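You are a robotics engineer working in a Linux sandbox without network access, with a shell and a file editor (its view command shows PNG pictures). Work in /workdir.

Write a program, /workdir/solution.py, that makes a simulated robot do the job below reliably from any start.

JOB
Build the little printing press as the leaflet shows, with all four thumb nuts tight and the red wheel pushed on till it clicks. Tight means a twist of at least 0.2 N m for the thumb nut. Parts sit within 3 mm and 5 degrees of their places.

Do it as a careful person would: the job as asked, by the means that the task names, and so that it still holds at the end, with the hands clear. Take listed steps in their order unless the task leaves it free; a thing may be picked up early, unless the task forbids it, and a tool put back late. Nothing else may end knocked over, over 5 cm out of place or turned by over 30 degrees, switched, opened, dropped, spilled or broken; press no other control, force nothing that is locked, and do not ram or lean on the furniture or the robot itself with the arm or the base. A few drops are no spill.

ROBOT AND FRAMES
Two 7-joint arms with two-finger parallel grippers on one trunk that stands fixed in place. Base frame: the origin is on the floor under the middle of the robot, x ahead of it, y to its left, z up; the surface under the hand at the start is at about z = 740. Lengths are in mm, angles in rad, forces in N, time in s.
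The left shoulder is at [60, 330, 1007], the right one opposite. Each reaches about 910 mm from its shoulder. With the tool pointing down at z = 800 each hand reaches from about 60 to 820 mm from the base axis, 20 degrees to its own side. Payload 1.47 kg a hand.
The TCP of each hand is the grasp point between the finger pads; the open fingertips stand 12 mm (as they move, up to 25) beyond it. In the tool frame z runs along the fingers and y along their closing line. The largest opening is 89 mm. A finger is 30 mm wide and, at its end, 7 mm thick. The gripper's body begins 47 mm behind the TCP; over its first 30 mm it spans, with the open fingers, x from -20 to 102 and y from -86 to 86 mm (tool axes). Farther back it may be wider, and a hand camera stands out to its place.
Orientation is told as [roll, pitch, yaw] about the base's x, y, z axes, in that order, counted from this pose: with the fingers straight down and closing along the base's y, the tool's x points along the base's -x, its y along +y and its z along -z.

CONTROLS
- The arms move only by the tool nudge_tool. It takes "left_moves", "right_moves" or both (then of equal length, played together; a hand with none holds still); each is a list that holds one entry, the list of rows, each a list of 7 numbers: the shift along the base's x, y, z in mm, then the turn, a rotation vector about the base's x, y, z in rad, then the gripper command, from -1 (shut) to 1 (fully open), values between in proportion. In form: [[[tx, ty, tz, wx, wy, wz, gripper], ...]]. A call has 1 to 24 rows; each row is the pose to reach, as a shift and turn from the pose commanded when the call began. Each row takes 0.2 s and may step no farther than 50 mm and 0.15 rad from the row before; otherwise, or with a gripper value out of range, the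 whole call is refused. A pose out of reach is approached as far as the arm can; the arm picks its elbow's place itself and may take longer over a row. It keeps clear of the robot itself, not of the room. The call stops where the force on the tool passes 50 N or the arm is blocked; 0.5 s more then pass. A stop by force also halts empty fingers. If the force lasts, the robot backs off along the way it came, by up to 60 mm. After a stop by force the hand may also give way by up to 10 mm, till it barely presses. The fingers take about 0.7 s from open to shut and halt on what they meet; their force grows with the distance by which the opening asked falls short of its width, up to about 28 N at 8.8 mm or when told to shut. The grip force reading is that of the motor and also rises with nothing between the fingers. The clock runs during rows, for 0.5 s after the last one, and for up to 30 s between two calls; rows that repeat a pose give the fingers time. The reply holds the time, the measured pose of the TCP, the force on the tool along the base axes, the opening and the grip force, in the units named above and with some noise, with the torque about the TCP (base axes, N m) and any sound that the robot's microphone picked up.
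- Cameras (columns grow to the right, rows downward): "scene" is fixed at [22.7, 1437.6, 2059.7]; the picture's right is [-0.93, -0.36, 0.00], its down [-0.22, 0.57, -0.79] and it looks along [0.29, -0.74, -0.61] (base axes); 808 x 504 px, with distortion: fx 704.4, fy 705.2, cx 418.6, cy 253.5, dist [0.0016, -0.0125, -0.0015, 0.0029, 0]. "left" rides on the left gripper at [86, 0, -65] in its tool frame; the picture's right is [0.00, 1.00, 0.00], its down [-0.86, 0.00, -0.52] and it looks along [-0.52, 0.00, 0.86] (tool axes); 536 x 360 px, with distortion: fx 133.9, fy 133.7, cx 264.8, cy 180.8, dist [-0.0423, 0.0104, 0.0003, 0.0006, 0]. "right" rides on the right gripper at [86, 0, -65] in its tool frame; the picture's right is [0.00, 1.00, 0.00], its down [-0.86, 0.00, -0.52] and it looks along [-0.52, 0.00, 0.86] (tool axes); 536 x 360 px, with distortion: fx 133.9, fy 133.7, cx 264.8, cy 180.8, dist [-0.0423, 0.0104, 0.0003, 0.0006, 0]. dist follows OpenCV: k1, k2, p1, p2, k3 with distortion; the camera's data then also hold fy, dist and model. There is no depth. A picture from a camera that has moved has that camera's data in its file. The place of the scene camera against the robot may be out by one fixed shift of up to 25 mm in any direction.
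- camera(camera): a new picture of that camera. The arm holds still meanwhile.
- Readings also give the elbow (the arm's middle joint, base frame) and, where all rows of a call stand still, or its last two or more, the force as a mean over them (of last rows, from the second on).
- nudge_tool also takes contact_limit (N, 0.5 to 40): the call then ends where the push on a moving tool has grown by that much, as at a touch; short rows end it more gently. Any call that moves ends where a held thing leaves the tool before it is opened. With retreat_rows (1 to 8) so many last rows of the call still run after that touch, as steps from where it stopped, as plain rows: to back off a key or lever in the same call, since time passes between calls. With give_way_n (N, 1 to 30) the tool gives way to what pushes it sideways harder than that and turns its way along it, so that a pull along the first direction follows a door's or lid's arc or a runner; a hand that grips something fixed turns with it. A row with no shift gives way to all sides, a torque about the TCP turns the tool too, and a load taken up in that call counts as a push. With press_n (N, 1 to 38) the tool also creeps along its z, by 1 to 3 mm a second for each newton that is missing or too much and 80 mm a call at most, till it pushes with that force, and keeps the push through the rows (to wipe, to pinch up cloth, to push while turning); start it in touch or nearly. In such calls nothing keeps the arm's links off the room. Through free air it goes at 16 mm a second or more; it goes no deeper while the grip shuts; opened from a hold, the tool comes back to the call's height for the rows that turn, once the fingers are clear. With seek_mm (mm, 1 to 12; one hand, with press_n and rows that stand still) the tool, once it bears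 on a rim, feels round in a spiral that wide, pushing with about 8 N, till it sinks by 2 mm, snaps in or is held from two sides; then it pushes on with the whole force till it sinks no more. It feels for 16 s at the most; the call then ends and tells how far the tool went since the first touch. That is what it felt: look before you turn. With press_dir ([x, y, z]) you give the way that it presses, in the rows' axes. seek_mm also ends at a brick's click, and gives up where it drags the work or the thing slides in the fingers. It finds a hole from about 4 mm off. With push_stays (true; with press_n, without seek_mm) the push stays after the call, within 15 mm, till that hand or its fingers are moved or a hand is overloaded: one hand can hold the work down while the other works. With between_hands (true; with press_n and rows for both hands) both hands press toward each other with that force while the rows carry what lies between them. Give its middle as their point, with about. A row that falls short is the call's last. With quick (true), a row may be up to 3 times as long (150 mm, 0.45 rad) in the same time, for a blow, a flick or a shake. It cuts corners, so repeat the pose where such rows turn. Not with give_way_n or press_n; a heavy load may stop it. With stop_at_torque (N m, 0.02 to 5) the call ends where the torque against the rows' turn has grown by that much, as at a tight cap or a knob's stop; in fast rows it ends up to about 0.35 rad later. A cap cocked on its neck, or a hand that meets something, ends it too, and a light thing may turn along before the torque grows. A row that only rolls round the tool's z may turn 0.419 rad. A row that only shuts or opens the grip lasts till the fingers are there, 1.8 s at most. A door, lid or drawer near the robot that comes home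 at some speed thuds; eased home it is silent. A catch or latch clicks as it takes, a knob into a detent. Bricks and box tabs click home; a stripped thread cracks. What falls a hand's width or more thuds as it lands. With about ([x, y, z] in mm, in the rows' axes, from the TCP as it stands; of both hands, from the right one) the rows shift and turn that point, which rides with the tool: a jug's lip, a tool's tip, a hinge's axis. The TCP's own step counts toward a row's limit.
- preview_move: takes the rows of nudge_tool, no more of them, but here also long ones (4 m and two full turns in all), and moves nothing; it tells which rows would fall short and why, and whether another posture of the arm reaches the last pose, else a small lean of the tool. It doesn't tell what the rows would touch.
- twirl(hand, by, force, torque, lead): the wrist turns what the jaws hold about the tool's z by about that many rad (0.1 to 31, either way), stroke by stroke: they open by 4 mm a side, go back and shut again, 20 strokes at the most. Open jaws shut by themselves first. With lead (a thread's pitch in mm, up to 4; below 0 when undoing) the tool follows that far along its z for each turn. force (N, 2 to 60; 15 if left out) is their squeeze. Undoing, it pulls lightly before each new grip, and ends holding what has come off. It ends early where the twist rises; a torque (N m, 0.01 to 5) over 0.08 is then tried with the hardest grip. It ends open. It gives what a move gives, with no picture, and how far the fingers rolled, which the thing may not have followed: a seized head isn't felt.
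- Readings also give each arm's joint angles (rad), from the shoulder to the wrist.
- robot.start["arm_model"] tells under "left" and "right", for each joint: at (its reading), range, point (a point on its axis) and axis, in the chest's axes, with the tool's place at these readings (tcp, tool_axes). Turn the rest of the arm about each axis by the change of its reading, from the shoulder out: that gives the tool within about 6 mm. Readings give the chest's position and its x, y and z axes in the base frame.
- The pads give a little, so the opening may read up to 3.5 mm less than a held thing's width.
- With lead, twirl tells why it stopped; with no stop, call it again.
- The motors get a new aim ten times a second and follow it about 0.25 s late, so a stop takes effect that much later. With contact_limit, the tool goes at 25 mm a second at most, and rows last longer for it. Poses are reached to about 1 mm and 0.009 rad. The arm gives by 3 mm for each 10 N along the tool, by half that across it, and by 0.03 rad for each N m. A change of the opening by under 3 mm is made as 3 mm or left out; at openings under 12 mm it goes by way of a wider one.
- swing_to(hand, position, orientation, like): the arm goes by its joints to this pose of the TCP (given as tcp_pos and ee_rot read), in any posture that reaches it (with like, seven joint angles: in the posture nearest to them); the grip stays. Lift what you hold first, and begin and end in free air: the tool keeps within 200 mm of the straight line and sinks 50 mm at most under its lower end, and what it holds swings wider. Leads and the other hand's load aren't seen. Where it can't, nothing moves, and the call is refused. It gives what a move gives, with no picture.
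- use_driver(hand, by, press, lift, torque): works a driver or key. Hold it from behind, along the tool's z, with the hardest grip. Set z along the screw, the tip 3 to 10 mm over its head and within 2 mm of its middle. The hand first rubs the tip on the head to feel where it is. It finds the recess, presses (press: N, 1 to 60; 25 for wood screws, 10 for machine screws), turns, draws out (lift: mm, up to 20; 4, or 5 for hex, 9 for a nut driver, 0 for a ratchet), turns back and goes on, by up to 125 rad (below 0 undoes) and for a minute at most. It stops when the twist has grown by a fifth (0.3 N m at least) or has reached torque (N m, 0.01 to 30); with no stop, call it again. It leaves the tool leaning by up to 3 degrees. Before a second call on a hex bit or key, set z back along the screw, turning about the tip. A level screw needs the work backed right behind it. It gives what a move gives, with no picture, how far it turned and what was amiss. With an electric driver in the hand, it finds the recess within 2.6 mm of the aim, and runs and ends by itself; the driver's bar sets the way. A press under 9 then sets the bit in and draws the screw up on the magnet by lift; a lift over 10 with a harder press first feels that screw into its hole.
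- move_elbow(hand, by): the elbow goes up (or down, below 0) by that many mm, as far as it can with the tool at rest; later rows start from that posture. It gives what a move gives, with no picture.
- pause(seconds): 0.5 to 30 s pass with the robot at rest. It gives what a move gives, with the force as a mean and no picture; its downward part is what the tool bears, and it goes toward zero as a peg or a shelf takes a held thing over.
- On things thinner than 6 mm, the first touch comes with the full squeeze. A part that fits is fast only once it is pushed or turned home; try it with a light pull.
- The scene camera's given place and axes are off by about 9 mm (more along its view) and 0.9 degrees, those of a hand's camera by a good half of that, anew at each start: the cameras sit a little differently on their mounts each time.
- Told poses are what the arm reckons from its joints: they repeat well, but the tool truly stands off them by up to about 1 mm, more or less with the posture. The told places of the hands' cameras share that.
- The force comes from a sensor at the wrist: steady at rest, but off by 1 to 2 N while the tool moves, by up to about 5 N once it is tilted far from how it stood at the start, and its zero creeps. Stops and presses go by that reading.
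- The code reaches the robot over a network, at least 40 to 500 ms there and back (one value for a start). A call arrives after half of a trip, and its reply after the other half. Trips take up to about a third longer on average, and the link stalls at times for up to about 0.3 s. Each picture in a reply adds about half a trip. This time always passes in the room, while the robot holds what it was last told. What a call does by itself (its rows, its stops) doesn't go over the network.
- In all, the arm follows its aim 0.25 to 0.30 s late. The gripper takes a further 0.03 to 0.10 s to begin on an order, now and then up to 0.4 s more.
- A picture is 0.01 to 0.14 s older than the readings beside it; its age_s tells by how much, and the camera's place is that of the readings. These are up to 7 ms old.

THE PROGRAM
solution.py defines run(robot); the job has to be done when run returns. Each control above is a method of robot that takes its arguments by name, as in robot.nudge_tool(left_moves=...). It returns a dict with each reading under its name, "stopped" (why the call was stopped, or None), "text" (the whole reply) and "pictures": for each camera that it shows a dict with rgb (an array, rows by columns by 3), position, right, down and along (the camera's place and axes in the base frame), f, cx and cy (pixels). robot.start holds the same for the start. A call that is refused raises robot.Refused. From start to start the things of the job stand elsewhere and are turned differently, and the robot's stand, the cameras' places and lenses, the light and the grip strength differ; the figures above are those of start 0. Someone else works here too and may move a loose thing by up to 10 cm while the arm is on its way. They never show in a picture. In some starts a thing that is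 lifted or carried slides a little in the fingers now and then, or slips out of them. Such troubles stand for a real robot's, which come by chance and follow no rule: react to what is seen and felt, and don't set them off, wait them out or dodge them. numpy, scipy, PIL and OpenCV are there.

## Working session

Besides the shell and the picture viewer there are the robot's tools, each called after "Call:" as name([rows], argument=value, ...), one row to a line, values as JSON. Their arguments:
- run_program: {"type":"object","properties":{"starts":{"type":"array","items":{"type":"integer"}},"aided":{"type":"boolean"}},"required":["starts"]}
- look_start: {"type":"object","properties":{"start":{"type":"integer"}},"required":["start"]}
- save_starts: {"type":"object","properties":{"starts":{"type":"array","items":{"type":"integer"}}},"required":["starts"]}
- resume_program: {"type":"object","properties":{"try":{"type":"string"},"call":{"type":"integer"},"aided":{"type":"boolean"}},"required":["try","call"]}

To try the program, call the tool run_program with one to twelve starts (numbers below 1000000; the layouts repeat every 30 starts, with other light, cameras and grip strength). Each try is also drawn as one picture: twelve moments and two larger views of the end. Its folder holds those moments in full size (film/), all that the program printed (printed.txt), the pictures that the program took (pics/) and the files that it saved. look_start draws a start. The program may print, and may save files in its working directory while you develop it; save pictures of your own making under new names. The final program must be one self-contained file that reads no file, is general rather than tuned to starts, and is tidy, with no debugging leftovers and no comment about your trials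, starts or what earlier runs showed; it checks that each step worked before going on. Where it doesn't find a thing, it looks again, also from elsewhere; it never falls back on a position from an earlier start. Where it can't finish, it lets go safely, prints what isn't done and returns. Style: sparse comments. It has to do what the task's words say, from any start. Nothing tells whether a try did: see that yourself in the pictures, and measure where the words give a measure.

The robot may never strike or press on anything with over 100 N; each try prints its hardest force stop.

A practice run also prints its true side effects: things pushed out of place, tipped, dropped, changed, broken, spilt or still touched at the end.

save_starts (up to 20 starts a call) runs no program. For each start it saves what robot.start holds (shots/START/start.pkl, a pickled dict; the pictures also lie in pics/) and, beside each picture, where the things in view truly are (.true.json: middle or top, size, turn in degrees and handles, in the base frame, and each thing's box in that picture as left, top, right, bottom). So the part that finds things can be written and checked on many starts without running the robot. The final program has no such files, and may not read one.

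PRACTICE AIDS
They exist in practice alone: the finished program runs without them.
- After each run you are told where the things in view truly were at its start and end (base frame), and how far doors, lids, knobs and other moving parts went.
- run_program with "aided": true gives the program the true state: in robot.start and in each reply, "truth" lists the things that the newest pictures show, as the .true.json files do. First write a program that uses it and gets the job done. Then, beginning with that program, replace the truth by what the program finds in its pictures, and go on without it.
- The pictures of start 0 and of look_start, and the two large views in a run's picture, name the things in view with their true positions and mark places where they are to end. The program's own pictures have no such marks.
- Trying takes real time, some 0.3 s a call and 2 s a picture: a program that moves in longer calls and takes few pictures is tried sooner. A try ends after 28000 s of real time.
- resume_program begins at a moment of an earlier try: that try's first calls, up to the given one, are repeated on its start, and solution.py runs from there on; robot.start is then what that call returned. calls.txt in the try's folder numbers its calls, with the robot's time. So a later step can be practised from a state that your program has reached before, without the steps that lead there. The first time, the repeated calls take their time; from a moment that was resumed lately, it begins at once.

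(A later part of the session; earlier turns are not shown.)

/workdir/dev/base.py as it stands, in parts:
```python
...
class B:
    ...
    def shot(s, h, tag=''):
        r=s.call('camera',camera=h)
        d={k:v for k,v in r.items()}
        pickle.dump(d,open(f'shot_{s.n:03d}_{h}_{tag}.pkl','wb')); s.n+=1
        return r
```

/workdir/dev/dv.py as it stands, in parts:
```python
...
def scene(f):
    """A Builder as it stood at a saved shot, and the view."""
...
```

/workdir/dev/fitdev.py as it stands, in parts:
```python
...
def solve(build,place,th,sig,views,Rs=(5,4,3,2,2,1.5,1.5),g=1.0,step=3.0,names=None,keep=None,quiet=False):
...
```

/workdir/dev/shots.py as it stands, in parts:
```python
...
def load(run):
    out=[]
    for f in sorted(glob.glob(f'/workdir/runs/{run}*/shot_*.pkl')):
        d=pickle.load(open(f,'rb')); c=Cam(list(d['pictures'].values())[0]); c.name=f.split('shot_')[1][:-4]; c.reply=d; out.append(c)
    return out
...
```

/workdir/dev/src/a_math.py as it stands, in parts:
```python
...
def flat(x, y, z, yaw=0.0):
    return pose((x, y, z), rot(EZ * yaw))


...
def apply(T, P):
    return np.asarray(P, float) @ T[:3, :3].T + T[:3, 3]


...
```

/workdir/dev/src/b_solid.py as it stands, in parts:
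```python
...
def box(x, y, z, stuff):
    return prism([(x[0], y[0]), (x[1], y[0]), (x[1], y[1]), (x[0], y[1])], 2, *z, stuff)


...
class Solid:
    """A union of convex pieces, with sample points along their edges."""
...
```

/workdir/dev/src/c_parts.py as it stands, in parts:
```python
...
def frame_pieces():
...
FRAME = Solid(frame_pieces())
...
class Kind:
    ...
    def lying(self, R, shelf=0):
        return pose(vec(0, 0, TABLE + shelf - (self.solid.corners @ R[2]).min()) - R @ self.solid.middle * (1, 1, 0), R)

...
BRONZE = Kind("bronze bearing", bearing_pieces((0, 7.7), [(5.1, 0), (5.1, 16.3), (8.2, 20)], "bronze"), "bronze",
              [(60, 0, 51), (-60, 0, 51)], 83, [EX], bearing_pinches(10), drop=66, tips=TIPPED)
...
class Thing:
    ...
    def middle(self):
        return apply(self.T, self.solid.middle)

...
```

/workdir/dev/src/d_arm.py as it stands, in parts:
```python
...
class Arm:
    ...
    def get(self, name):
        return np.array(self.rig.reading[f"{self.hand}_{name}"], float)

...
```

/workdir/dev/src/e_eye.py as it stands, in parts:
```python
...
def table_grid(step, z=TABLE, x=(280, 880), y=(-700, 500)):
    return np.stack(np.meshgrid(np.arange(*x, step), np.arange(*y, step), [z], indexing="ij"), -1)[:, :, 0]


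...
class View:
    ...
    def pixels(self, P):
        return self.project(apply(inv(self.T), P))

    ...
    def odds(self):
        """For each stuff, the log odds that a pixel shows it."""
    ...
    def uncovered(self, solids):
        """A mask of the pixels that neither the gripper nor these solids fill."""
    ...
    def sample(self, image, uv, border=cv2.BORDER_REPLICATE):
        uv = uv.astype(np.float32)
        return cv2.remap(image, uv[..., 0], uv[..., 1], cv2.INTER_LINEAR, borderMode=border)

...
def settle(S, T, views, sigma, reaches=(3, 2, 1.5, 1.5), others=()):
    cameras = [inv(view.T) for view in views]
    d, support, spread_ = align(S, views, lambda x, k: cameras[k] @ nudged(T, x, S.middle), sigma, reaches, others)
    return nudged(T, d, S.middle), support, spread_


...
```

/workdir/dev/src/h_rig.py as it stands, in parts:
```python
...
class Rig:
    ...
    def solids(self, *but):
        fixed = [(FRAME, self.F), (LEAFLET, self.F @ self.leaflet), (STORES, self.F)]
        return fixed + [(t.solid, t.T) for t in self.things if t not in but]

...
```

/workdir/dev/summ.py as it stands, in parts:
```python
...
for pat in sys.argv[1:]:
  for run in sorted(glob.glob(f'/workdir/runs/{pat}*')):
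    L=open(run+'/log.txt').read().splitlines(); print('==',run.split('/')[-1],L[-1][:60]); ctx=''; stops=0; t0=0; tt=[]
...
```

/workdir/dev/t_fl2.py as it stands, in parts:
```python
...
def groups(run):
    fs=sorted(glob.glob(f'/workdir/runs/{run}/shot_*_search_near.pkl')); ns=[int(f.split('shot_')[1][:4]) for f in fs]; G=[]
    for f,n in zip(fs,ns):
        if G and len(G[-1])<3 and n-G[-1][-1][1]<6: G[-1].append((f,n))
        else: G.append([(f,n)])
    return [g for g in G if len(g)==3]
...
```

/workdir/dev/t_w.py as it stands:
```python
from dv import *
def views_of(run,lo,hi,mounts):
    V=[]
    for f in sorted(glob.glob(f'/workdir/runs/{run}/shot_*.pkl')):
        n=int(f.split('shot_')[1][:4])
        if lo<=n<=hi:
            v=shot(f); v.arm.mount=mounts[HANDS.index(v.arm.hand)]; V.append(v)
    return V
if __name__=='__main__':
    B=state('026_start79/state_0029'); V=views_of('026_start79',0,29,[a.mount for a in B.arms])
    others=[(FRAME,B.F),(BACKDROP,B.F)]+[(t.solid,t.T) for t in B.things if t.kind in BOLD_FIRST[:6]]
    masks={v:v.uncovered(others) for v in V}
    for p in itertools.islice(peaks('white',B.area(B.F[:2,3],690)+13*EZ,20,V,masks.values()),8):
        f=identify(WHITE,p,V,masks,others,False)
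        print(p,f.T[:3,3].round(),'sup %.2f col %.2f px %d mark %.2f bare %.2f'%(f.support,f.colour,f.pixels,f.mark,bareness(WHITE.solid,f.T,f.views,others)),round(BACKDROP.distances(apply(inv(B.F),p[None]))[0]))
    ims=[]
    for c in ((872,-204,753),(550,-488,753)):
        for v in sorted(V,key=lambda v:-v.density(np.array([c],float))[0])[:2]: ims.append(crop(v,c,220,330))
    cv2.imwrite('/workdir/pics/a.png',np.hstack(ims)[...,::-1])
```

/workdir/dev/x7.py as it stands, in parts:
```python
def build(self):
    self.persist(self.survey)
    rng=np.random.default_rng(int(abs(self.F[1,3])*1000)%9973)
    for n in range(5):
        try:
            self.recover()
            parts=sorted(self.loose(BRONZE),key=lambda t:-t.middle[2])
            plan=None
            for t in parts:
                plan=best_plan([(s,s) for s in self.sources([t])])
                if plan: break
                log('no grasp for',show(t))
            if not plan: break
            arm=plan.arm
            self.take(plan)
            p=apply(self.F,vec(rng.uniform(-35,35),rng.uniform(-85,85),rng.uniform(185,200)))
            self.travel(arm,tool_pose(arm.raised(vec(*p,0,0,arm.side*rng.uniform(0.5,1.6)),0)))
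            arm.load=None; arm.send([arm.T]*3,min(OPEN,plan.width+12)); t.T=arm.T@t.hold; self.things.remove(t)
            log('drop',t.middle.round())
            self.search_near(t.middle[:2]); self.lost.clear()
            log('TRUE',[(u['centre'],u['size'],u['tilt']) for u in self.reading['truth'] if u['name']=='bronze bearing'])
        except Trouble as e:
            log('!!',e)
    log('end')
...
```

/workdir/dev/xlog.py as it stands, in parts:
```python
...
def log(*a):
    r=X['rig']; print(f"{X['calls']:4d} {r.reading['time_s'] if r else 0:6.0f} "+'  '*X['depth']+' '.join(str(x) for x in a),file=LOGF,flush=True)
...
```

```bash
cd /workdir/dev; for r in ../runs/043_*; do echo == $r; grep -E "drop|near \[.*missing|TRUE|!!|no grasp|held" $r/log.txt | sed -e "s/missing.*//" -e "s/bronze bearing/bz/g" -e "s/'white bearing[^']*'//g" -e "s/'thumb[^']*'//g" -e "s/'bridge[^']*'//g" | cut -c1-230; done | head -150
```

```text
== ../runs/043_start1084
  39     89   held gap 18.7 truth-est [ 0.7 -0.9 27.8]
  40     91 .. nudge_tool stop= stopped in row 7 (left hand): the held thing left the tool; the commanded pose is now the measured one heard= thud  [('left', array([415.,  -6., 937.]), array([0., 0., 0.]))]
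  40     91 !! the bz slipped
  48    107   near [415.  -6.] ['bz@[459. -34. 750.] lie0 truth-est [ 1.3 -0.5  0.4]', 'bz@[419. -30. 750.] lie0 truth-est [ 0.3 -0.   0.1]'] 
  56    126   held gap 29.9 truth-est [ 0.6 -0.2 28.1]
  58    133 drop [673.  73. 917.]
  65    144   near [673.  73.] ['drive roller@[645. 186. 767.] lie0 truth-est [ 0.8 -0.9 -0.8]', 'bz@[670.  74. 789.] lie0 truth-est [ 0.4 -0.1  0.8]'] 
  65    144 TRUE [([670.0, 74.0, 790.0], [30.0, 19.0, 20.0], 0), ([460.0, -34.0, 750.0], [30.0, 19.0, 20.0], 0)]
  72    168   held gap 18.7 truth-est [ 0.1 -0.  29.6]
  74    175 drop [675.  39. 910.]
  81    186   near [675.  39.] ['bz@[677.  49. 794.] lie90 truth-est [0.4 0.4 1.1]'] 
  81    186 TRUE [([677.0, 49.0, 795.0], [30.0, 19.0, 20.0], 90), ([460.0, -34.0, 750.0], [30.0, 19.0, 20.0], 0)]
  81    186 no grasp for bz@[677.  49. 794.]
  87    209   held gap 18.7 truth-est [ 1.  -0.2 28.4]
  90    218 drop [672.  56. 904.]
  97    230   near [672.  56.] ['bz@[677.  49. 794.] lie90 truth-est [1.4 3.4 1.1]', 'bz@[682. -17. 789.] lie180 truth-est [ 0.7 -0.   1. ]'] 
  97    230 TRUE [([678.0, 52.0, 795.0], [30.0, 19.0, 20.0], 90), ([683.0, -17.0, 790.0], [30.0, 19.0, 20.0], 180)]
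  97    230 no grasp for bz@[677.  49. 794.]
 105    261   held gap 29.9 truth-est [ 0.9  0.7 28.9]
 108    269 drop [651. -22. 911.]
 115    280   near [651. -22.] ['bz@[689.  78. 794.] lie90 truth-est [0.2 0.1 1. ]'] 
 115    280 TRUE [([689.0, 78.0, 795.0], [30.0, 19.0, 20.0], 90), ([670.0, 54.0, 789.0], [30.0, 19.0, 20.0], 90)]
== ../runs/043_start1098
  37     80   held gap 18.9 truth-est [ 0.2 -0.5 28.3]
  39     87 drop [642.  49. 913.]
  46     98   near [642.  49.] ['bz@[673.  22. 792.] lie91 truth-est [-5.3  3.3 -2.4]'] 
  46     98 TRUE [([606.0, -217.0, 750.0], [30.0, 19.0, 20.0], 0), ([668.0, 25.0, 790.0], [30.0, 19.0, 20.0], 180)]
  54    127   !! Trouble the bz was missed
  54    127 !! the bz was missed
  61    142   near [672.  21.] [, ] 
  67    163   near [ 744. -233.] ['bed@[ 750. -342.  766.] lie0 truth-est [0.2 0.4 0.8]', 'bz@[ 781. -251.  749.] lie90 truth-est [-174.9   34.5    0.6]'] 
  73    184   held gap 18.9 truth-est [-0.1  0.6 28.4]
  76    194 drop [647.   9. 903.]
  83    205   near [647.   9.] [] 
  83    205 TRUE [([618.0, -5.0, 789.0], [30.0, 19.0, 20.0], 90), ([668.0, 21.0, 790.0], [30.0, 19.0, 20.0], 180)]
  83    205 no grasp for bz@[ 781. -251.  749.]
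== ../runs/043_start1100
  34     76   held gap 18.8 truth-est [-0.  -0.4 28.1]
  37     84 drop [620. -74. 912.]
  44     95   near [620. -74.] [, 'bz@[640. -84. 788.] lie90 truth-est [-1.2 -0.5  0.5]'] 
  44     95 TRUE [([639.0, -85.0, 789.0], [30.0, 19.0, 20.0], 90), ([467.0, -221.0, 750.0], [30.0, 19.0, 20.0], 0)]
  44     95 no grasp for bz@[640. -84. 788.]
  51    122   held gap 18.8 truth-est [ 0.7 -0.3 28.4]
  54    131 drop [ 601. -100.  910.]
  61    146   near [ 601. -100.] [, , 'bz@[640. -84. 788.] lie90 truth-est [-2.2  3.5  0.5]', 'bz@[685. -79. 789.] lie0 truth-est [0.1 0.  1.1]'] 
  61    146 TRUE [([638.0, -81.0, 789.0], [30.0, 19.0, 20.0], 90), ([685.0, -79.0, 790.0], [30.0, 19.0, 20.0], 0)]
  61    146 no grasp for bz@[685. -79. 789.]
  61    146 no grasp for bz@[640. -84. 788.]
== ../runs/043_start1114
  40     86   held gap 18.8 truth-est [ 0.4  0.3 28.1]
  43     98 drop [665.  -4. 914.]
  52    112   near [665.  -4.] [] 
  52    112 TRUE [([614.0, 37.0, 789.0], [30.0, 19.0, 20.0], 90), ([460.0, -34.0, 750.0], [30.0, 19.0, 20.0], 0)]
  59    133   !! Trouble the bz was missed
  59    133 !! the bz was missed
  66    144   near [459. -34.] [, 'bz@[404.  38. 750.] lie0 truth-est [0.9 0.4 0.2]'] 
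  72    163   held gap 18.8 truth-est [ 0.9  0.  28. ]
  74    169 drop [663.  28. 918.]
  81    180   near [663.  28.] ['bz@[671.  39. 789.] lie0 truth-est [-0.3  0.2  0.9]'] 
  81    180 TRUE [([614.0, 37.0, 789.0], [30.0, 19.0, 20.0], 90), ([671.0, 39.0, 790.0], [30.0, 19.0, 20.0], 0)]
  91    209   held gap 30.0 truth-est [ 1.1 -0.1 29. ]
  94    218 drop [629.  68. 910.]
 103    231   near [629.  68.] ['drive roller@[645. 185. 766.] lie0 truth-est [ 0.6 -0.5 -0.3]', , 'bz@[633.  66. 796.] lie78 truth-est [-0.2 -4.3 -5.9]'] 
 103    231 TRUE [([624.0, 15.0, 789.0], [30.0, 19.0, 20.0], 90), ([633.0, 62.0, 790.0], [30.0, 19.0, 20.0], 0)]
 103    231 no grasp for bz@[633.  66. 796.]
== ../runs/043_start1118
  36     87   held gap 18.7 truth-est [ 0.2  0.7 27.9]
  39     99 drop [616. -90. 905.]
  46    114   near [616. -90.] [, 'bz@[ 668. -189.  788.] lie90 truth-est [ 0.3 -0.2  0.6]'] 
  46    114 TRUE [([606.0, -368.0, 750.0], [30.0, 19.0, 20.0], 0), ([668.0, -189.0, 789.0], [30.0, 19.0, 20.0], 90)]
  46    114 no grasp for bz@[ 668. -189.  788.]
  52    139   held gap 18.7 truth-est [-0.3  0.4 28.2]
  54    145 drop [660. -90. 907.]
  61    157   near [660. -90.] ['bz@[ 668. -189.  788.] lie90 truth-est [ 0.3 -0.2  0.6]', 'bz@[660. -90. 789.] lie0 truth-est [ 0.  -0.2  1. ]'] 
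  61    157 TRUE [([660.0, -90.0, 790.0], [30.0, 19.0, 20.0], 0), ([668.0, -189.0, 789.0], [30.0, 19.0, 20.0], 90)]
  67    182   held gap 18.7 truth-est [-1.  -0.1 29. ]
  68    184 .. nudge_tool stop= stopped in row 5 (right hand): the held thing left the tool; the commanded pose is now the measured one heard= None  [('right', array([659., -97., 849.]), array([ 0., -0.,  0.]))]
  68    184 !! the bz slipped
  75    198   near [660. -98.] ['bz@[ 668. -189.  788.] lie90 truth-est [ 0.3 -0.2  0.6]', 'bz@[661. -95. 789.] lie0 truth-est [-0.4 -0.2  1.1]'] 
  84    229   held gap 18.7 truth-est [ 1.5  0.3 28.8]
  88    240 drop [ 582. -124.  905.]
  95    255   near [ 582. -124.] [, 'bz@[ 668. -189.  788.] lie90 ', 'bz@[ 563. -114.  750.] lie180 '] 
  95    255 TRUE []
  95    255 no grasp for bz@[ 668. -189.  788.]
  95    255 no grasp for bz@[ 563. -114.  750.]
== ../runs/043_start1122
  33     82   held gap 18.9 truth-est [-0.4  0.7 27.8]
  36     94 drop [ 700. -134.  908.]
  43    106   near [ 700. -134.] ['bz@[ 693. -141.  785.] lie90 truth-est [ 0.5 -1.1  5.4]'] 
  43    106 TRUE [([590.0, 3.0, 750.0], [30.0, 19.0, 20.0], 0), ([693.0, -142.0, 790.0], [30.0, 19.0, 20.0], 0)]
  46    122   !! Trouble the bz is not where it was
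  46    122 !! the bz is not where it was
  55    139   near [ 693. -141.] [, 'bz@[ 692. -145.  786.] lie92 truth-est [1.  2.9 4. ]'] 
  64    165   !! Trouble the bz was missed
  64    165 !! the bz was missed
  73    181   near [ 694. -147.] [] 
  80    212   near [753. 119.] ['top roller@[705. 186. 768.] lie0 truth-est [ 0.4 -0.  -0.2]', 'drive roller@[734. 116. 766.] lie0 truth-est [ 1.5  0.4 -0. ]', 'bz@[768. 125. 750.] lie0 truth-est [-178.3 -121.7    0. ]'] 
  87    236   held gap 30.1 truth-est [ 1.6 -0.3 29. ]
  89    242 drop [ 679. -180.  918.]
  96    256   near [ 679. -180.] [, ] 
  96    256 TRUE [([683.0, -177.0, 790.0], [30.0, 19.0, 20.0], 0), ([691.0, -146.0, 790.0], [30.0, 19.0, 20.0], 0)]
  96    256 no grasp for bz@[768. 125. 750.]
== ../runs/043_start1126
  31     69   held gap 18.8 truth-est [-0.5 -0.2 28.2]
  33     74 drop [636.  57. 908.]
  40     85   near [636.  57.] [] 
  40     85 TRUE [([684.0, -90.0, 750.0], [30.0, 19.0, 20.0], 180), ([489.0, -224.0, 750.0], [30.0, 19.0, 20.0], 0)]
  47    103   held gap 18.8 truth-est [-0.2  0.5 28.2]
  49    108 drop [643.  26. 914.]
  56    118   near [643.  26.] ['bz@[638. -85. 749.] lie90 truth-est [ 0.6 -0.6 -0.2]'] 
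  56    118 TRUE [([684.0, -90.0, 750.0], [30.0, 19.0, 20.0], 180), ([639.0, -86.0, 749.0], [30.0, 19.0, 20.0], 90)]
  62    135   held gap 18.8 truth-est [ 1.  -1.  28.1]
  65    142 drop [587. 122. 908.]
  72    156   near [587. 122.] [] 
  72    156 TRUE [([416.0, 0.0, 750.0], [30.0, 19.0, 20.0], 0), ([639.0, -86.0, 749.0], [30.0, 19.0, 20.0], 90)]
  81    178   held gap 30.0 truth-est [-0.3  0.1 27.7]
  84    188 drop [631.  55. 915.]
  91    199   near [631.  55.] [] 
  91    199 TRUE []
== ../runs/043_start1129
  35     72   held gap 18.6 truth-est [ 0.   0.5 29.2]
  38     80 drop [ 716. -109.  916.]
  45     92   near [ 716. -109.] ['bz@[ 691. -126.  789.] lie90 truth-est [0.1 0.1 0.4]'] 
  45     92 TRUE [([691.0, -126.0, 789.0], [30.0, 19.0, 20.0], 90), ([632.0, -233.0, 750.0], [30.0, 19.0, 20.0], 0)]
  45     92 no grasp for bz@[ 691. -126.  789.]
  51    117   held gap 18.6 truth-est [-0.8  0.4 28.2]
  53    122 drop [689. -47. 912.]
  60    132   near [689. -47.] ['bz@[ 691. -126.  789.] lie90 truth-est [0.1 0.1 0.4]', ] 
  60    132 TRUE [([691.0, -126.0, 789.0], [30.0, 19.0, 20.0], 90), ([690.0, -48.0, 790.0], [30.0, 19.0, 20.0], 0)]
  60    132 no grasp for bz@[ 691. -126.  789.]
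== ../runs/043_start1137
  36     87   held gap 18.8 truth-est [ 0.3 -0.4 28.2]
  39     96 drop [603. -98. 913.]
  46    111   near [603. -98.] ['bz@[ 624. -131.  789.] lie0 truth-est [0.5 0.3 1. ]'] 
  46    111 TRUE [([624.0, -131.0, 790.0], [30.0, 19.0, 20.0], 0), ([622.0, -288.0, 750.0], [30.0, 19.0, 20.0], 0)]
  54    141   held gap 34.4 truth-est [ 0.5  0.3 28.6]
  59    155 drop [617. -46. 905.]
  66    167   near [617. -46.] [, 'bz@[629.  15. 789.] lie90 truth-est [0.3 0.5 0.2]'] 
  66    167 TRUE [([629.0, 15.0, 789.0], [30.0, 19.0, 20.0], 90), ([622.0, -288.0, 750.0], [30.0, 19.0, 20.0], 0)]
  76    195   held gap 29.6 truth-est [-0.1  1.4 29.1]
  79    207 drop [610. -88. 915.]
  88    226   near [610. -88.] ['bz@[655.  10. 789.] lie90 truth-est [-0.2 -0.2  0.2]'] 
  88    226 TRUE [([655.0, 10.0, 789.0], [30.0, 19.0, 20.0], 90), ([622.0, -288.0, 750.0], [30.0, 19.0, 20.0], 0)]
  96    255   held gap 29.6 truth-est [-0.8  0.3 29.2]
  99    265 drop [650. -28. 917.]
 108    280   near [650. -28.] ['bz@[656. -32. 789.] lie90 truth-est [0.  0.6 0.5]'] 
 108    280 TRUE [([656.0, -31.0, 789.0], [30.0, 19.0, 20.0], 90), ([622.0, -288.0, 750.0], [30.0, 19.0, 20.0], 0)]
 108    280 no grasp for bz@[656. -32. 789.]
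 118    307   held gap 18.8 truth-est [-0.1  0.7 28.1]
```

```bash
cd /workdir/dev; export OMP_NUM_THREADS=1 OPENBLAS_NUM_THREADS=1; cat src/b_solid.py; sed -n 1,75p src/d_arm.py; cat > t_b4.py <<'E'
from t_w import *
def groups(run):
    fs=sorted(glob.glob(f'/workdir/runs/{run}/shot_*_search_near.pkl')); ns=[int(f.split('shot_')[1][:4]) for f in fs]; G=[]
    for f,n in zip(fs,ns):
        if G and len(G[-1])<3 and n-G[-1][-1][1]<6: G[-1].append((f,n))
        else: G.append([(f,n)])
    return [g for g in G if len(g)==3]
def cases(pat='043'):
    for run in sorted(r.split('/')[-1] for r in glob.glob(f'/workdir/runs/{pat}*')):
        for g in groups(run):
            B,a,v=scene(g[0][0][len('/workdir/runs/'):]); V=[shot(f) for f,n in g]
            if np.linalg.norm(v.tool[:2,3]-B.F[:2,3])>160: continue
            tr={tuple(t['centre']):t for w in V for t in w.d.get('truth',[]) if t['name']=='bronze bearing' and t['centre'][2]>780}
            B.things=[t for t in B.things if t.kind is not BRONZE or t.middle[2]<770]
            yield run,g[0][1],B,V,list(tr.values())
if __name__=='__main__':
    ims=[]
    for run,n,B,V,tr in cases():
        g=apply(B.F,table_grid(1.25,49,(-75,75),(-130,130)))
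        ims.append(np.vstack([(np.clip(v.sample(v.rgb,v.pixels(g)),0,1)**0.7*255).astype(np.uint8) for v in V]))
        cv2.putText(ims[-1],f'{run[-4:]} {n}',(2,12),0,0.45,(255,255,255))
    print(len(ims)); n=9
    ims+=[ims[0]*0]*(-len(ims)%n)
    cv2.imwrite('/workdir/pics/a.png',np.vstack([np.hstack(ims[i:i+n]) for i in range(0,len(ims),n)])[...,::-1])
E
python t_b4.py
```

```text
# ---------------------------------------------------------------- shapes

def prism(outline, axis, lo, hi, stuff):
    """A convex outline in the two other axes, drawn out along `axis`."""
    outline = np.array(outline, float)
    return np.array([np.insert(outline, axis, v, axis=1) for v in (lo, hi)]), stuff


def box(x, y, z, stuff):
    return prism([(x[0], y[0]), (x[1], y[0]), (x[1], y[1]), (x[0], y[1])], 2, *z, stuff)


def rod(radius, axis, lo, hi, stuff, at=(0, 0), sides=24):
    a = np.arange(sides) * 2 * np.pi / sides
    return prism(np.c_[np.cos(a), np.sin(a)] * radius + at, axis, lo, hi, stuff)


class Solid:
    """A union of convex pieces, with sample points along their edges."""

    def __init__(self, pieces, step=2.0):
        self.pieces = pieces
        self.stuff = np.array([stuff for _, stuff in pieces] + [""])
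        self.corners = np.concatenate([rings.reshape(-1, 3) for rings, _ in pieces])
        self.low, self.high = self.corners.min(0), self.corners.max(0)
        self.middle = (self.low + self.high) / 2
        self.radius = np.linalg.norm(self.corners - self.middle, axis=1).max()
        normals, levels, edges, self.first, corner, face = [], [], [], [], 0, 0
        for (a, b), _ in pieces:
            n, i = len(a), np.arange(len(a))
            j = np.roll(i, -1)
            N = unit(np.vstack([np.cross(a[j] - a, b - a), np.cross(a[1] - a[0], a[2] - a[0]),
                                np.cross(b[1] - b[0], b[2] - b[0])]))
            on = np.vstack([a, a[0], b[0]])
            N *= np.sign(np.sum(N * (on - (a.mean(0) + b.mean(0)) / 2), 1))[:, None]
            normals.append(N)
            levels.append(np.sum(N * on, 1))
            edges.append(np.vstack([np.c_[i, j, i, 0 * i + n], np.c_[i + n, j + n, i, 0 * i + n + 1],
                                    np.c_[j, j + n, i, j]]) + (corner, corner, face, face))
            self.first.append(face)
            corner, face = corner + 2 * n, face + n + 2
        self.normals, self.levels, edges = np.vstack(normals), np.concatenate(levels), np.vstack(edges)
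        count = np.linalg.norm(self.corners[edges[:, 0]] - self.corners[edges[:, 1]], axis=1) // step + 1
        share = np.concatenate([(np.arange(c) + 0.5) / c for c in count])[:, None]
        edges = np.repeat(edges, count.astype(int), 0)
        a, b = self.corners[edges[:, 0]], self.corners[edges[:, 1]]
        points = a + (b - a) * share
        bare = self.distances(points) > -0.05
        self.points, self.tangents, self.flanks = points[bare], unit(b - a)[bare], self.normals[edges[bare, 2:]]
        self.probes = np.vstack([self.corners, self.points[::2]])

    def cast(self, origin, rays):
        """Range, piece and face normal at the first hit of each ray."""
        slope = (rays @ self.normals.T).astype(np.float32)
        slope[np.abs(slope) < 1e-7] = 1e-7
        t = (self.levels - self.normals @ origin).astype(np.float32) / slope
        entering = np.where(slope < 0, t, -np.inf)
        near = np.maximum.reduceat(entering, self.first, axis=1)
        far = np.minimum.reduceat(np.where(slope > 0, t, np.inf), self.first, axis=1)
        near[(near >= far) | (near <= 0)] = np.inf
        piece, reach = near.argmin(1), near.min(1)
        face = (entering == reach[:, None]).argmax(1)
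        return reach, np.where(np.isfinite(reach), piece, -1), self.normals[face]

    def distances(self, P):
        """A lower bound of each point's distance, negative inside."""
        return np.maximum.reduceat(P @ self.normals.T - self.levels, self.first, axis=1).min(1)

    def distance(self, P, cap):
        return self.distances(P[np.all((P > self.low - cap) & (P < self.high + cap), 1)]).min(initial=cap)


def clearance(movers, obstacles, cap, floor=TABLE):
    """The least distance, up to `cap`, between two lists of (solid, pose)."""
    least = cap
    for A, TA in movers:
        lowest = apply(TA, A.corners)[:, 2].min()
        least = min(least, lowest - floor)
        for B, TB in obstacles:
            if np.linalg.norm(apply(TA, A.middle) - apply(TB, B.middle)) < A.radius + B.radius + cap \
                    and lowest < apply(TB, B.corners)[:, 2].max() + cap:
                M = inv(TB) @ TA
                least = min(least, B.distance(apply(M, A.probes), cap), A.distance(apply(inv(M), B.probes), cap))
    return least




# ---------------------------------------------------------------- arms

class Trouble(Exception):
    """A step did not go as planned."""


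class Stuck(Exception):
    """The job can't go on."""


def stance(T):
    """A tool pose as position, lean (a level rotation vector) and yaw."""
    axis = np.cross(-EZ, T[:3, 2])
    lean = unit(axis) * np.arctan2(np.linalg.norm(axis), -T[2, 2])
    return np.r_[T[:3, 3], lean[:2], heading(rot(-lean) @ T[:3, :3] @ DOWN)]


def tool_pose(s):
    return pose(s[:3], rot((s[3], s[4], 0)) @ rot(EZ * s[5]) @ DOWN)


def alike(tools, T, angle):
    """How nearly these tool poses are turned like T, from 0 to 1."""
    return np.exp(-(np.abs(tools[:, :3, :3] - T[:3, :3]).max((1, 2)) / angle) ** 2)


def spread(way, pace):
    """Poses along straight legs between stances, each leg eased in and out."""
    poses = []
    for a, b in zip(way, way[1:]):
        d = b - a
        size = max(np.linalg.norm(d[:3]) / 48, (np.linalg.norm(d[3:5]) + abs(d[5])) / 0.145) / pace
        if size > 1e-3:
            steps = np.ones(int(size) + 2 if size > 0.3 else 1)
            steps[[0, -1]] = 0.5
            poses += [tool_pose(a + d * s) for s in np.cumsum(steps) / steps.sum()]
    return poses


class Arm:
    def __init__(self, rig, hand):
        self.rig, self.hand = rig, hand
        model, chest = rig.reading["arm_model"][hand], vec(*rig.reading["chest position"])
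        self.zero, self.limits = np.array(model["at"]), np.array(model["range"])
        self.pivots, self.axes = np.array(model["point"]) + chest, unit(np.array(model["axis"]))
        self.tool = pose(np.array(model["tcp"]) + chest, np.array(model["tool_axes"]).T)
        self.shoulder = self.pivots[0]
        self.side = np.sign(self.shoulder[1])
        self.aim, self.asked, self.load, self.mount, self.shunned = self.T, OPEN, None, np.eye(4), []

    def get(self, name):
        return np.array(self.rig.reading[f"{self.hand}_{name}"], float)

    @property
    def T(self):
        return pose(self.get("tcp_pos"), Rotation.from_euler("xyz", self.get("ee_rot")).as_matrix() @ DOWN)

    @property
    def q(self):
        return self.get("joint angles")

    @property
    def gap(self):
        return float(np.clip(self.get("finger_gap"), 0, OPEN))

    @property
    def force(self):
        return self.get("force")

    def chain(self, q):
        R, t, axes, pivots = np.eye(3), np.zeros(3), [], []
        for axis, pivot, angle in zip(self.axes, self.pivots, q - self.zero):
            axes.append(R @ axis)
34
```

View /workdir/pics/a.png

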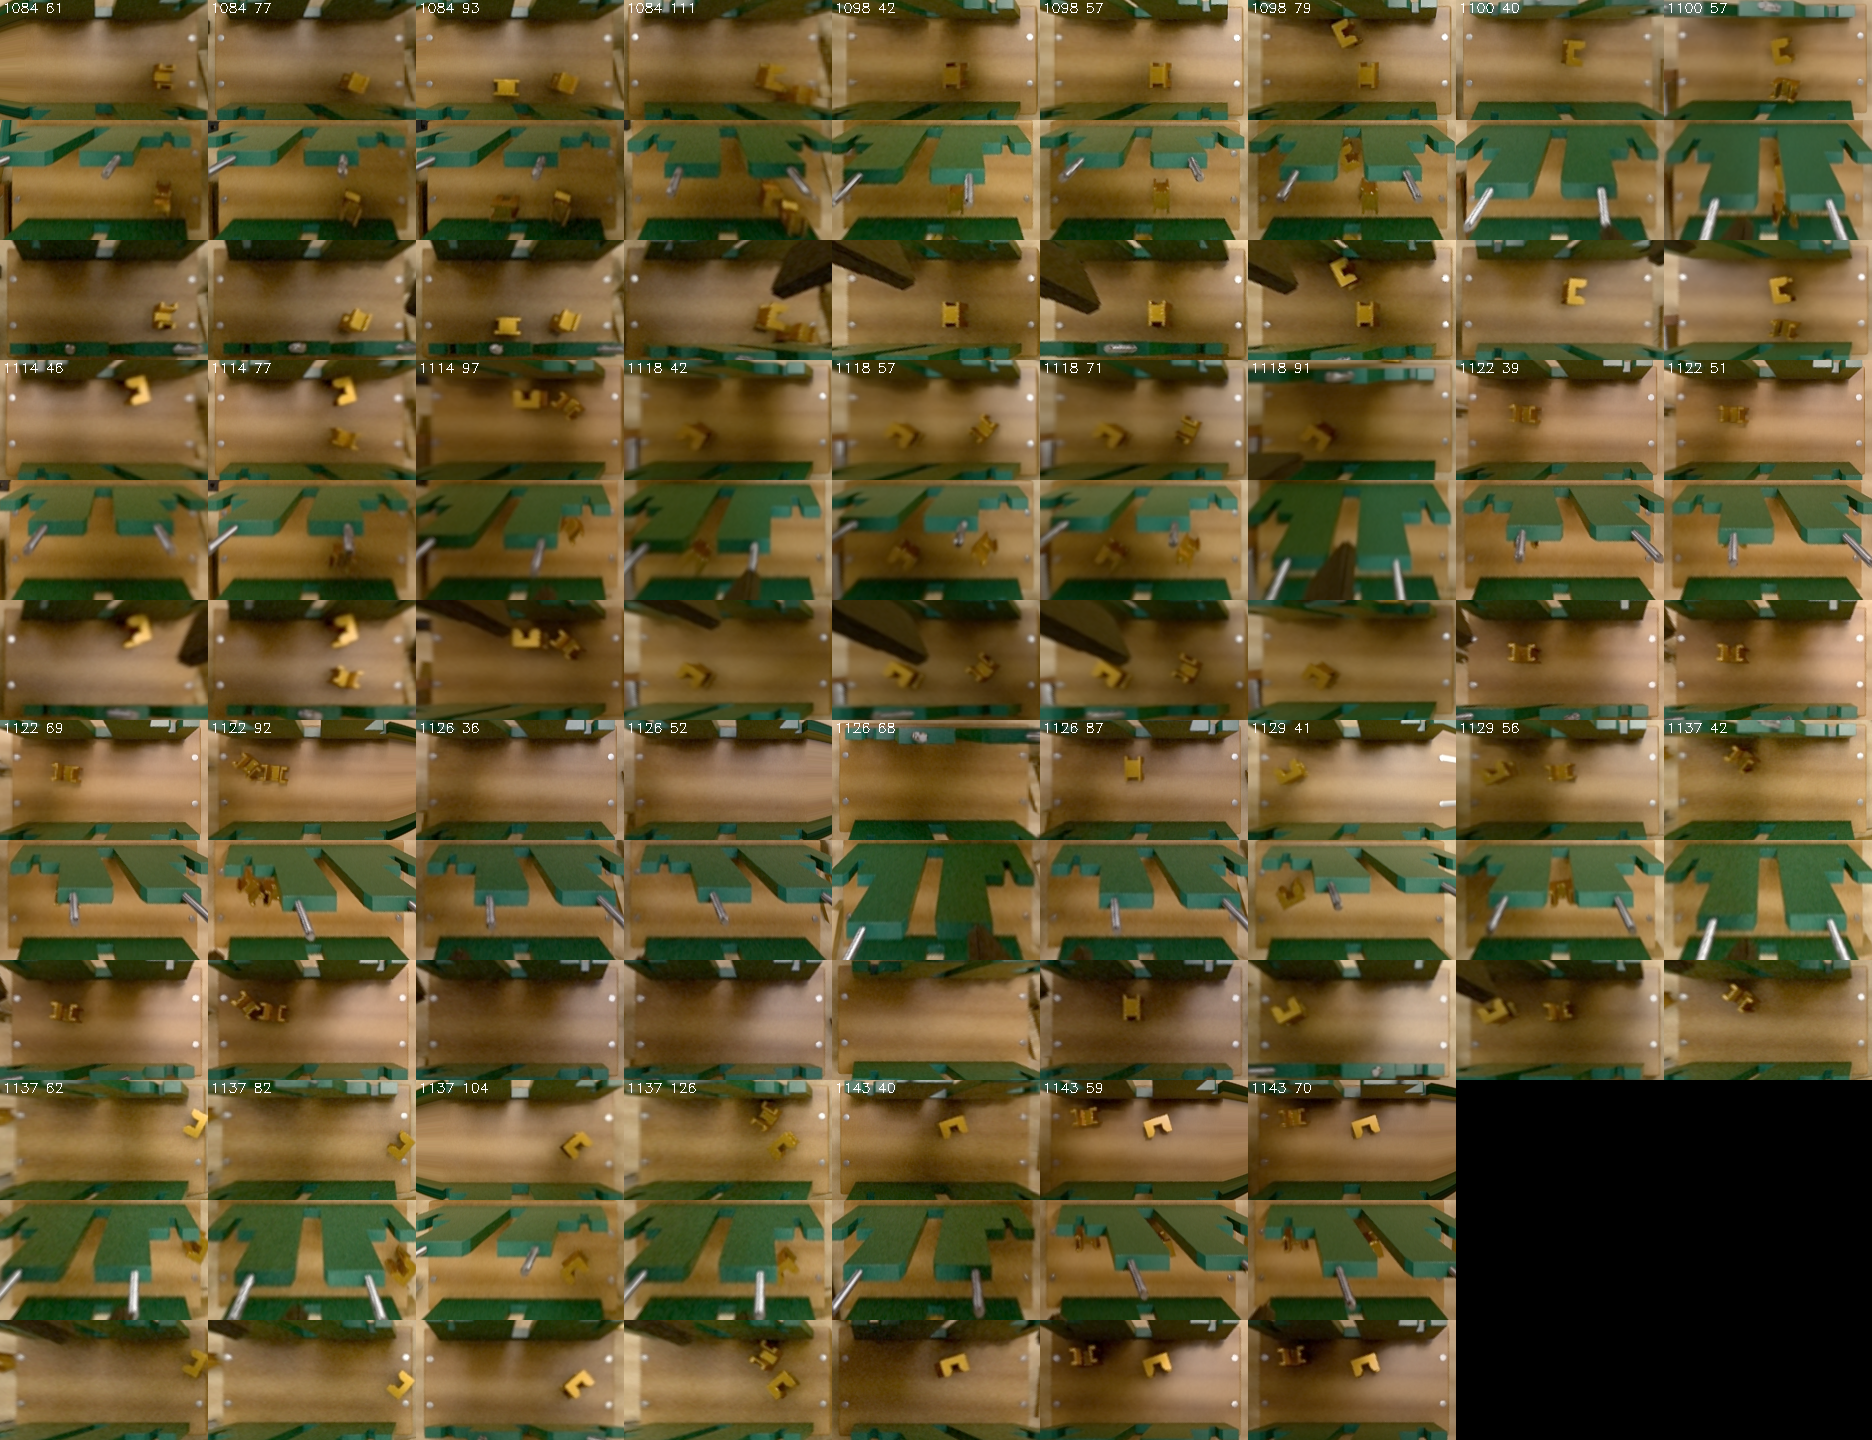

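```bash
cd /workdir/dev; export OMP_NUM_THREADS=1 OPENBLAS_NUM_THREADS=1; cat > t_b5.py <<'E'
from t_b4 import *
out=[]
for run,n,B,V,tr in cases():
    Ts=[]
    for t in tr:
        c=np.array(t['centre'],float); best=None
        for k,R in enumerate(BRONZE.lies):
            if abs(np.degrees(np.arccos(np.clip(R[2,2],-1,1)))-t['tilt'])>30: continue
            L=BRONZE.lying(R,39)
            if abs(apply(L,BRONZE.solid.middle)[2]-c[2])>3: continue
            for a in range(0,360,15):
                T=flat(c[0],c[1],0,np.radians(a))@L
                T,s,_=settle(BRONZE.solid,T,V,[1,1,0.5,0.003,0.003,0.1],(3,2,1.5),B.solids())
                if best is None or s>best[0]: best=(s,T)
        if best: Ts.append(best[1]); print(run,n,t['centre'],t['tilt'],round(best[0],2),(apply(best[1],BRONZE.solid.middle)-c).round(1),flush=True)
    out.append((run,n,Ts))
pickle.dump(out,open('base_truth.pkl','wb'))
E
timeout 560 python t_b5.py | cut -c10-
```

```text
1084 61 [670.0, 74.0, 790.0] 0 0.55 [-0.4  0.1 -0.6]
1084 77 [677.0, 49.0, 795.0] 90 0.52 [-0.4  0.1 -0.8]
1084 93 [678.0, 52.0, 795.0] 90 0.53 [-1.2 -0.1 -0.9]
1084 93 [683.0, -17.0, 790.0] 180 0.43 [-0.7 -0.  -1. ]
1084 111 [689.0, 78.0, 795.0] 90 0.44 [ 0.  0. -1.]
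1084 111 [670.0, 54.0, 789.0] 90 0.45 [-0.8 -0.3 -0.4]
1098 42 [668.0, 25.0, 790.0] 180 0.48 [ 0.1  0.1 -1. ]
1098 57 [668.0, 21.0, 790.0] 180 0.58 [-0.3  0.4 -1.2]
1098 79 [618.0, -5.0, 789.0] 90 0.41 [-0.2 -0.3 -0.6]
1098 79 [668.0, 21.0, 790.0] 180 0.52 [-0.6  0.4 -1.1]
1100 40 [639.0, -85.0, 789.0] 90 0.57 [ 1.2  0.4 -0.3]
1100 57 [638.0, -81.0, 789.0] 90 0.54 [-0.5 -0.1 -0.6]
1100 57 [685.0, -79.0, 790.0] 0 0.59 [-0.  -0.  -1.2]
1114 46 [614.0, 37.0, 789.0] 90 0.5 [-0.2  0.4 -0.5]
1114 77 [614.0, 37.0, 789.0] 90 0.45 [-0.3 -0.2 -0.6]
1114 77 [671.0, 39.0, 790.0] 0 0.43 [ 0.2 -0.2 -0.6]
1114 97 [624.0, 15.0, 789.0] 90 0.42 [-1.1  0.1 -0.7]
1114 97 [633.0, 62.0, 790.0] 0 0.5 [-0.9  0.5 -0.8]
1118 42 [668.0, -189.0, 789.0] 90 0.4 [-0.2  0.1 -0.6]
1118 57 [660.0, -90.0, 790.0] 0 0.42 [-0.1  0.2 -1. ]
1118 57 [668.0, -189.0, 789.0] 90 0.45 [-0.1 -0.1 -0.6]
1118 71 [661.0, -95.0, 790.0] 0 0.45 [ 0.2 -0.1 -1.2]
1118 71 [668.0, -189.0, 789.0] 90 0.44 [-0.1 -0.1 -0.7]
1122 39 [693.0, -142.0, 790.0] 0 0.51 [-1.2 -0.2 -0.9]
1122 51 [693.0, -142.0, 790.0] 0 0.57 [-0.9 -0.3 -0.9]
1122 69 [691.0, -146.0, 790.0] 0 0.53 [-0.6  0.2 -0.8]
1122 92 [683.0, -177.0, 790.0] 0 0.55 [-0.6 -0.3 -0.6]
1122 92 [691.0, -146.0, 790.0] 0 0.57 [-0.7  0.1 -1. ]
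1129 41 [691.0, -126.0, 789.0] 90 0.47 [-0.1 -0.1 -0.2]
1129 56 [691.0, -126.0, 789.0] 90 0.45 [-0.6 -0.3 -0.5]
1129 56 [690.0, -48.0, 790.0] 0 0.5 [-0.   0.2 -1. ]
1137 42 [624.0, -131.0, 790.0] 0 0.53 [-0.4 -0.3 -0.9]
1137 62 [629.0, 15.0, 789.0] 90 0.52 [-0.4 -0.5  0.1]
1137 82 [655.0, 10.0, 789.0] 90 0.56 [0.  0.1 0.3]
1137 104 [656.0, -31.0, 789.0] 90 0.54 [-0.  -0.6 -0.3]
1137 126 [656.0, -31.0, 789.0] 90 0.49 [-0.2 -0.1 -0.4]
1137 126 [620.0, -50.0, 790.0] 0 0.58 [ 0.2 -0.6 -0.9]
1143 40 [632.0, -83.0, 789.0] 90 0.47 [ 1.   1.5 -0.3]
1143 59 [621.0, -171.0, 790.0] 0 0.47 [ 0.1  1.  -0.9]
1143 59 [632.0, -83.0, 789.0] 90 0.53 [ 0.2  0.8 -0.5]
1143 70 [621.0, -171.0, 790.0] 0 0.46 [ 0.2  1.3 -0.6]
1143 70 [632.0, -83.0, 789.0] 90 0.56 [ 0.3  1.  -0.6]
```

```bash
cd /workdir/dev; export OMP_NUM_THREADS=1 OPENBLAS_NUM_THREADS=1; cat > t_b6.py <<'E'
from t_b4 import *
from scipy.optimize import minimize
WALLS=Solid(frame_pieces()[1:],50.0)
TR={(r,n):Ts for r,n,Ts in pickle.load(open('base_truth.pkl','rb'))}
def feats(v,F,sig=8,eps=0.06):
    base=v.uncovered([(WALLS,F)])-v.uncovered([(FRAME,F)])
    q=np.log(cv2.GaussianBlur(v.rgb,(0,0),0.6)+eps); w=cv2.erode(base,np.ones((3,3)))
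    w0=w
    for _ in range(3):
        s=cv2.GaussianBlur(np.dstack([q*w[...,None],w]),(0,0),sig); around=s[...,:3]/(s[...,3:]+1e-6)
        w=w0/(1+(np.linalg.norm(q-around,axis=2)/0.12)**4)
    return base,q,around
if __name__=='__main__':
  D=list(cases())
  for sig,eps in ((8,0.06),(12,0.06),(12,0.02),(12,0.12),(18,0.06)):
    Xs=[];Y=[]
    for run,n,B,V,tr in D:
        if run.endswith('1126') and n==87 or run.endswith('1118') and n==91: continue
        for v in V:
            base,q,ar=feats(v,B.F,sig,eps)
            lab=v.uncovered([])-v.uncovered([(BRONZE.solid,T) for T in TR[run,n]])
            inner=v.uncovered([])-v.uncovered([(Solid([box((-54,54),(-120,120),(38,39),'wood')],80.),B.F)])
            m=(cv2.erode(base,np.ones((3,3)))>0)&(inner>0); d=(q-ar)[m]
            Xs.append(np.c_[d,np.abs(d[:,1]),np.linalg.norm(d,axis=1),v.odds['bronze'][m],v.odds['yellow'][m],v.odds['wood'][m]]); Y.append(lab[m])
    Xs=np.vstack(Xs)[::3].astype(float);Y=np.concatenate(Y)[::3]
    W=np.where(Y>0,4,1.)
    for cols in ([0,1,2],[0,1,2,4],[0,1,2,3,4],[0,1,2,4,5],[0,1,2,4,6],[0,1,2,4,5,6,7],[5],[5,6,7]):
        A=np.c_[Xs[:,cols],np.ones(len(Y))]; w=np.zeros(A.shape[1])
        for _ in range(12):
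            p=1/(1+np.exp(-A@w)); w+=np.linalg.solve((A*(W*p*(1-p))[:,None]).T@A+1e-3*np.eye(len(w)),A.T@(W*(Y-p)))
        z=A@w; print(sig,eps,cols,w.round(1),'loss %.4f hit %.2f fa %.4f'%(np.average(np.logaddexp(0,-z*(2*Y-1)),weights=W),(z[Y>0]>0).mean(),(z[Y==0]>0).mean()))
E
timeout 560 python t_b6.py
```

```text
8 0.06 [0, 1, 2] [ 47.9 -32.3  -9.   -3.2] loss 0.1971 hit 0.70 fa 0.0087
8 0.06 [0, 1, 2, 4] [ 49.3 -32.5  -6.2   3.6  -3.8] loss 0.1823 hit 0.72 fa 0.0110
8 0.06 [0, 1, 2, 3, 4] [ 47.  -27.4  -9.    8.1  -1.   -3.8] loss 0.1805 hit 0.72 fa 0.0108
8 0.06 [0, 1, 2, 4, 5] [ 38.1 -25.2  -3.9   4.    0.7  -4.5] loss 0.1513 hit 0.76 fa 0.0127
8 0.06 [0, 1, 2, 4, 6] [ 47.5 -35.8  -2.4   3.6   0.9  -2.6] loss 0.1438 hit 0.78 fa 0.0125
8 0.06 [0, 1, 2, 4, 5, 6, 7] [ 44.  -31.4  -3.5   2.9   0.5   0.1  -0.9  -1.7] loss 0.1320 hit 0.78 fa 0.0114
8 0.06 [5] [ 0.8 -2.4] loss 0.3116 hit 0.41 fa 0.0614
8 0.06 [5, 6, 7] [ 0.8  0.  -0.9 -0.8] loss 0.2349 hit 0.55 fa 0.0287
12 0.06 [0, 1, 2] [ 44.4 -30.2  -8.5  -3.2] loss 0.2020 hit 0.69 fa 0.0098
12 0.06 [0, 1, 2, 4] [ 45.4 -30.3  -6.5   2.7  -3.8] loss 0.1911 hit 0.71 fa 0.0117
12 0.06 [0, 1, 2, 3, 4] [ 42.9 -25.   -9.5   8.3  -2.1  -3.7] loss 0.1887 hit 0.71 fa 0.0116
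12 0.06 [0, 1, 2, 4, 5] [ 36.6 -24.6  -3.8   3.4   0.7  -4.5] loss 0.1592 hit 0.75 fa 0.0139
12 0.06 [0, 1, 2, 4, 6] [ 45.7 -35.2  -2.3   3.    0.9  -2.5] loss 0.1506 hit 0.77 fa 0.0136
12 0.06 [0, 1, 2, 4, 5, 6, 7] [ 42.3 -30.9  -3.4   2.3   0.5   0.1  -0.9  -1.5] loss 0.1369 hit 0.77 fa 0.0124
12 0.06 [5] [ 0.8 -2.4] loss 0.3116 hit 0.41 fa 0.0614
12 0.06 [5, 6, 7] [ 0.8  0.  -0.9 -0.8] loss 0.2349 hit 0.55 fa 0.0287
12 0.02 [0, 1, 2] [ 38.2 -22.7  -6.3  -3.4] loss 0.1821 hit 0.72 fa 0.0110
12 0.02 [0, 1, 2, 4] [ 37.7 -22.   -5.2   1.5  -3.8] loss 0.1768 hit 0.73 fa 0.0121
12 0.02 [0, 1, 2, 3, 4] [ 35.1 -16.6  -7.8   7.   -2.2  -3.8] loss 0.1738 hit 0.73 fa 0.0116
12 0.02 [0, 1, 2, 4, 5] [ 32.1 -19.4  -3.1   2.    0.6  -4.3] loss 0.1553 hit 0.76 fa 0.0138
12 0.02 [0, 1, 2, 4, 6] [ 38.1 -26.2  -2.4   1.6   0.8  -2.6] loss 0.1480 hit 0.77 fa 0.0136
12 0.02 [0, 1, 2, 4, 5, 6, 7] [ 35.4 -23.2  -2.9   1.2   0.4   0.2  -0.8  -1.6] loss 0.1381 hit 0.78 fa 0.0127
12 0.02 [5] [ 0.8 -2.4] loss 0.3116 hit 0.41 fa 0.0614
12 0.02 [5, 6, 7] [ 0.8  0.  -0.9 -0.8] loss 0.2349 hit 0.55 fa 0.0287
12 0.12 [0, 1, 2] [ 50.5 -37.5 -10.9  -3. ] loss 0.2230 hit 0.65 fa 0.0095
12 0.12 [0, 1, 2, 4] [ 53.7 -39.6  -7.8   3.8  -3.7] loss 0.2083 hit 0.67 fa 0.0120
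12 0.12 [0, 1, 2, 3, 4] [ 51.2 -34.5 -10.9   8.9  -1.6  -3.6] loss 0.2068 hit 0.67 fa 0.0119
12 0.12 [0, 1, 2, 4, 5] [ 42.7 -31.2  -4.7   4.9   0.8  -4.5] loss 0.1644 hit 0.74 fa 0.0141
12 0.12 [0, 1, 2, 4, 6] [ 55.8 -47.2  -1.9   4.4   0.9  -2.4] loss 0.1543 hit 0.76 fa 0.0144
12 0.12 [0, 1, 2, 4, 5, 6, 7] [ 51.  -40.7  -3.8   3.5   0.6   0.1  -1.   -1.4] loss 0.1381 hit 0.77 fa 0.0125
12 0.12 [5] [ 0.8 -2.4] loss 0.3116 hit 0.41 fa 0.0614
12 0.12 [5, 6, 7] [ 0.8  0.  -0.9 -0.8] loss 0.2349 hit 0.55 fa 0.0287
18 0.06 [0, 1, 2] [ 41.1 -27.7  -8.2  -3.1] loss 0.2073 hit 0.67 fa 0.0110
18 0.06 [0, 1, 2, 4] [ 41.  -27.2  -6.8   2.1  -3.7] loss 0.1982 hit 0.69 fa 0.0131
18 0.06 [0, 1, 2, 3, 4] [ 37.9 -20.9 -10.2   9.6  -3.4  -3.6] loss 0.1944 hit 0.69 fa 0.0130
18 0.06 [0, 1, 2, 4, 5] [ 34.3 -22.9  -4.    3.    0.7  -4.4] loss 0.1667 hit 0.74 fa 0.0152
18 0.06 [0, 1, 2, 4, 6] [ 43.  -33.5  -2.4   2.5   0.9  -2.5] loss 0.1577 hit 0.75 fa 0.0153
18 0.06 [0, 1, 2, 4, 5, 6, 7] [ 40.3 -29.6  -3.5   2.    0.5   0.1  -1.   -1.4] loss 0.1419 hit 0.76 fa 0.0132
18 0.06 [5] [ 0.8 -2.4] loss 0.3116 hit 0.41 fa 0.0614
18 0.06 [5, 6, 7] [ 0.8  0.  -0.9 -0.8] loss 0.2349 hit 0.55 fa 0.0287
```

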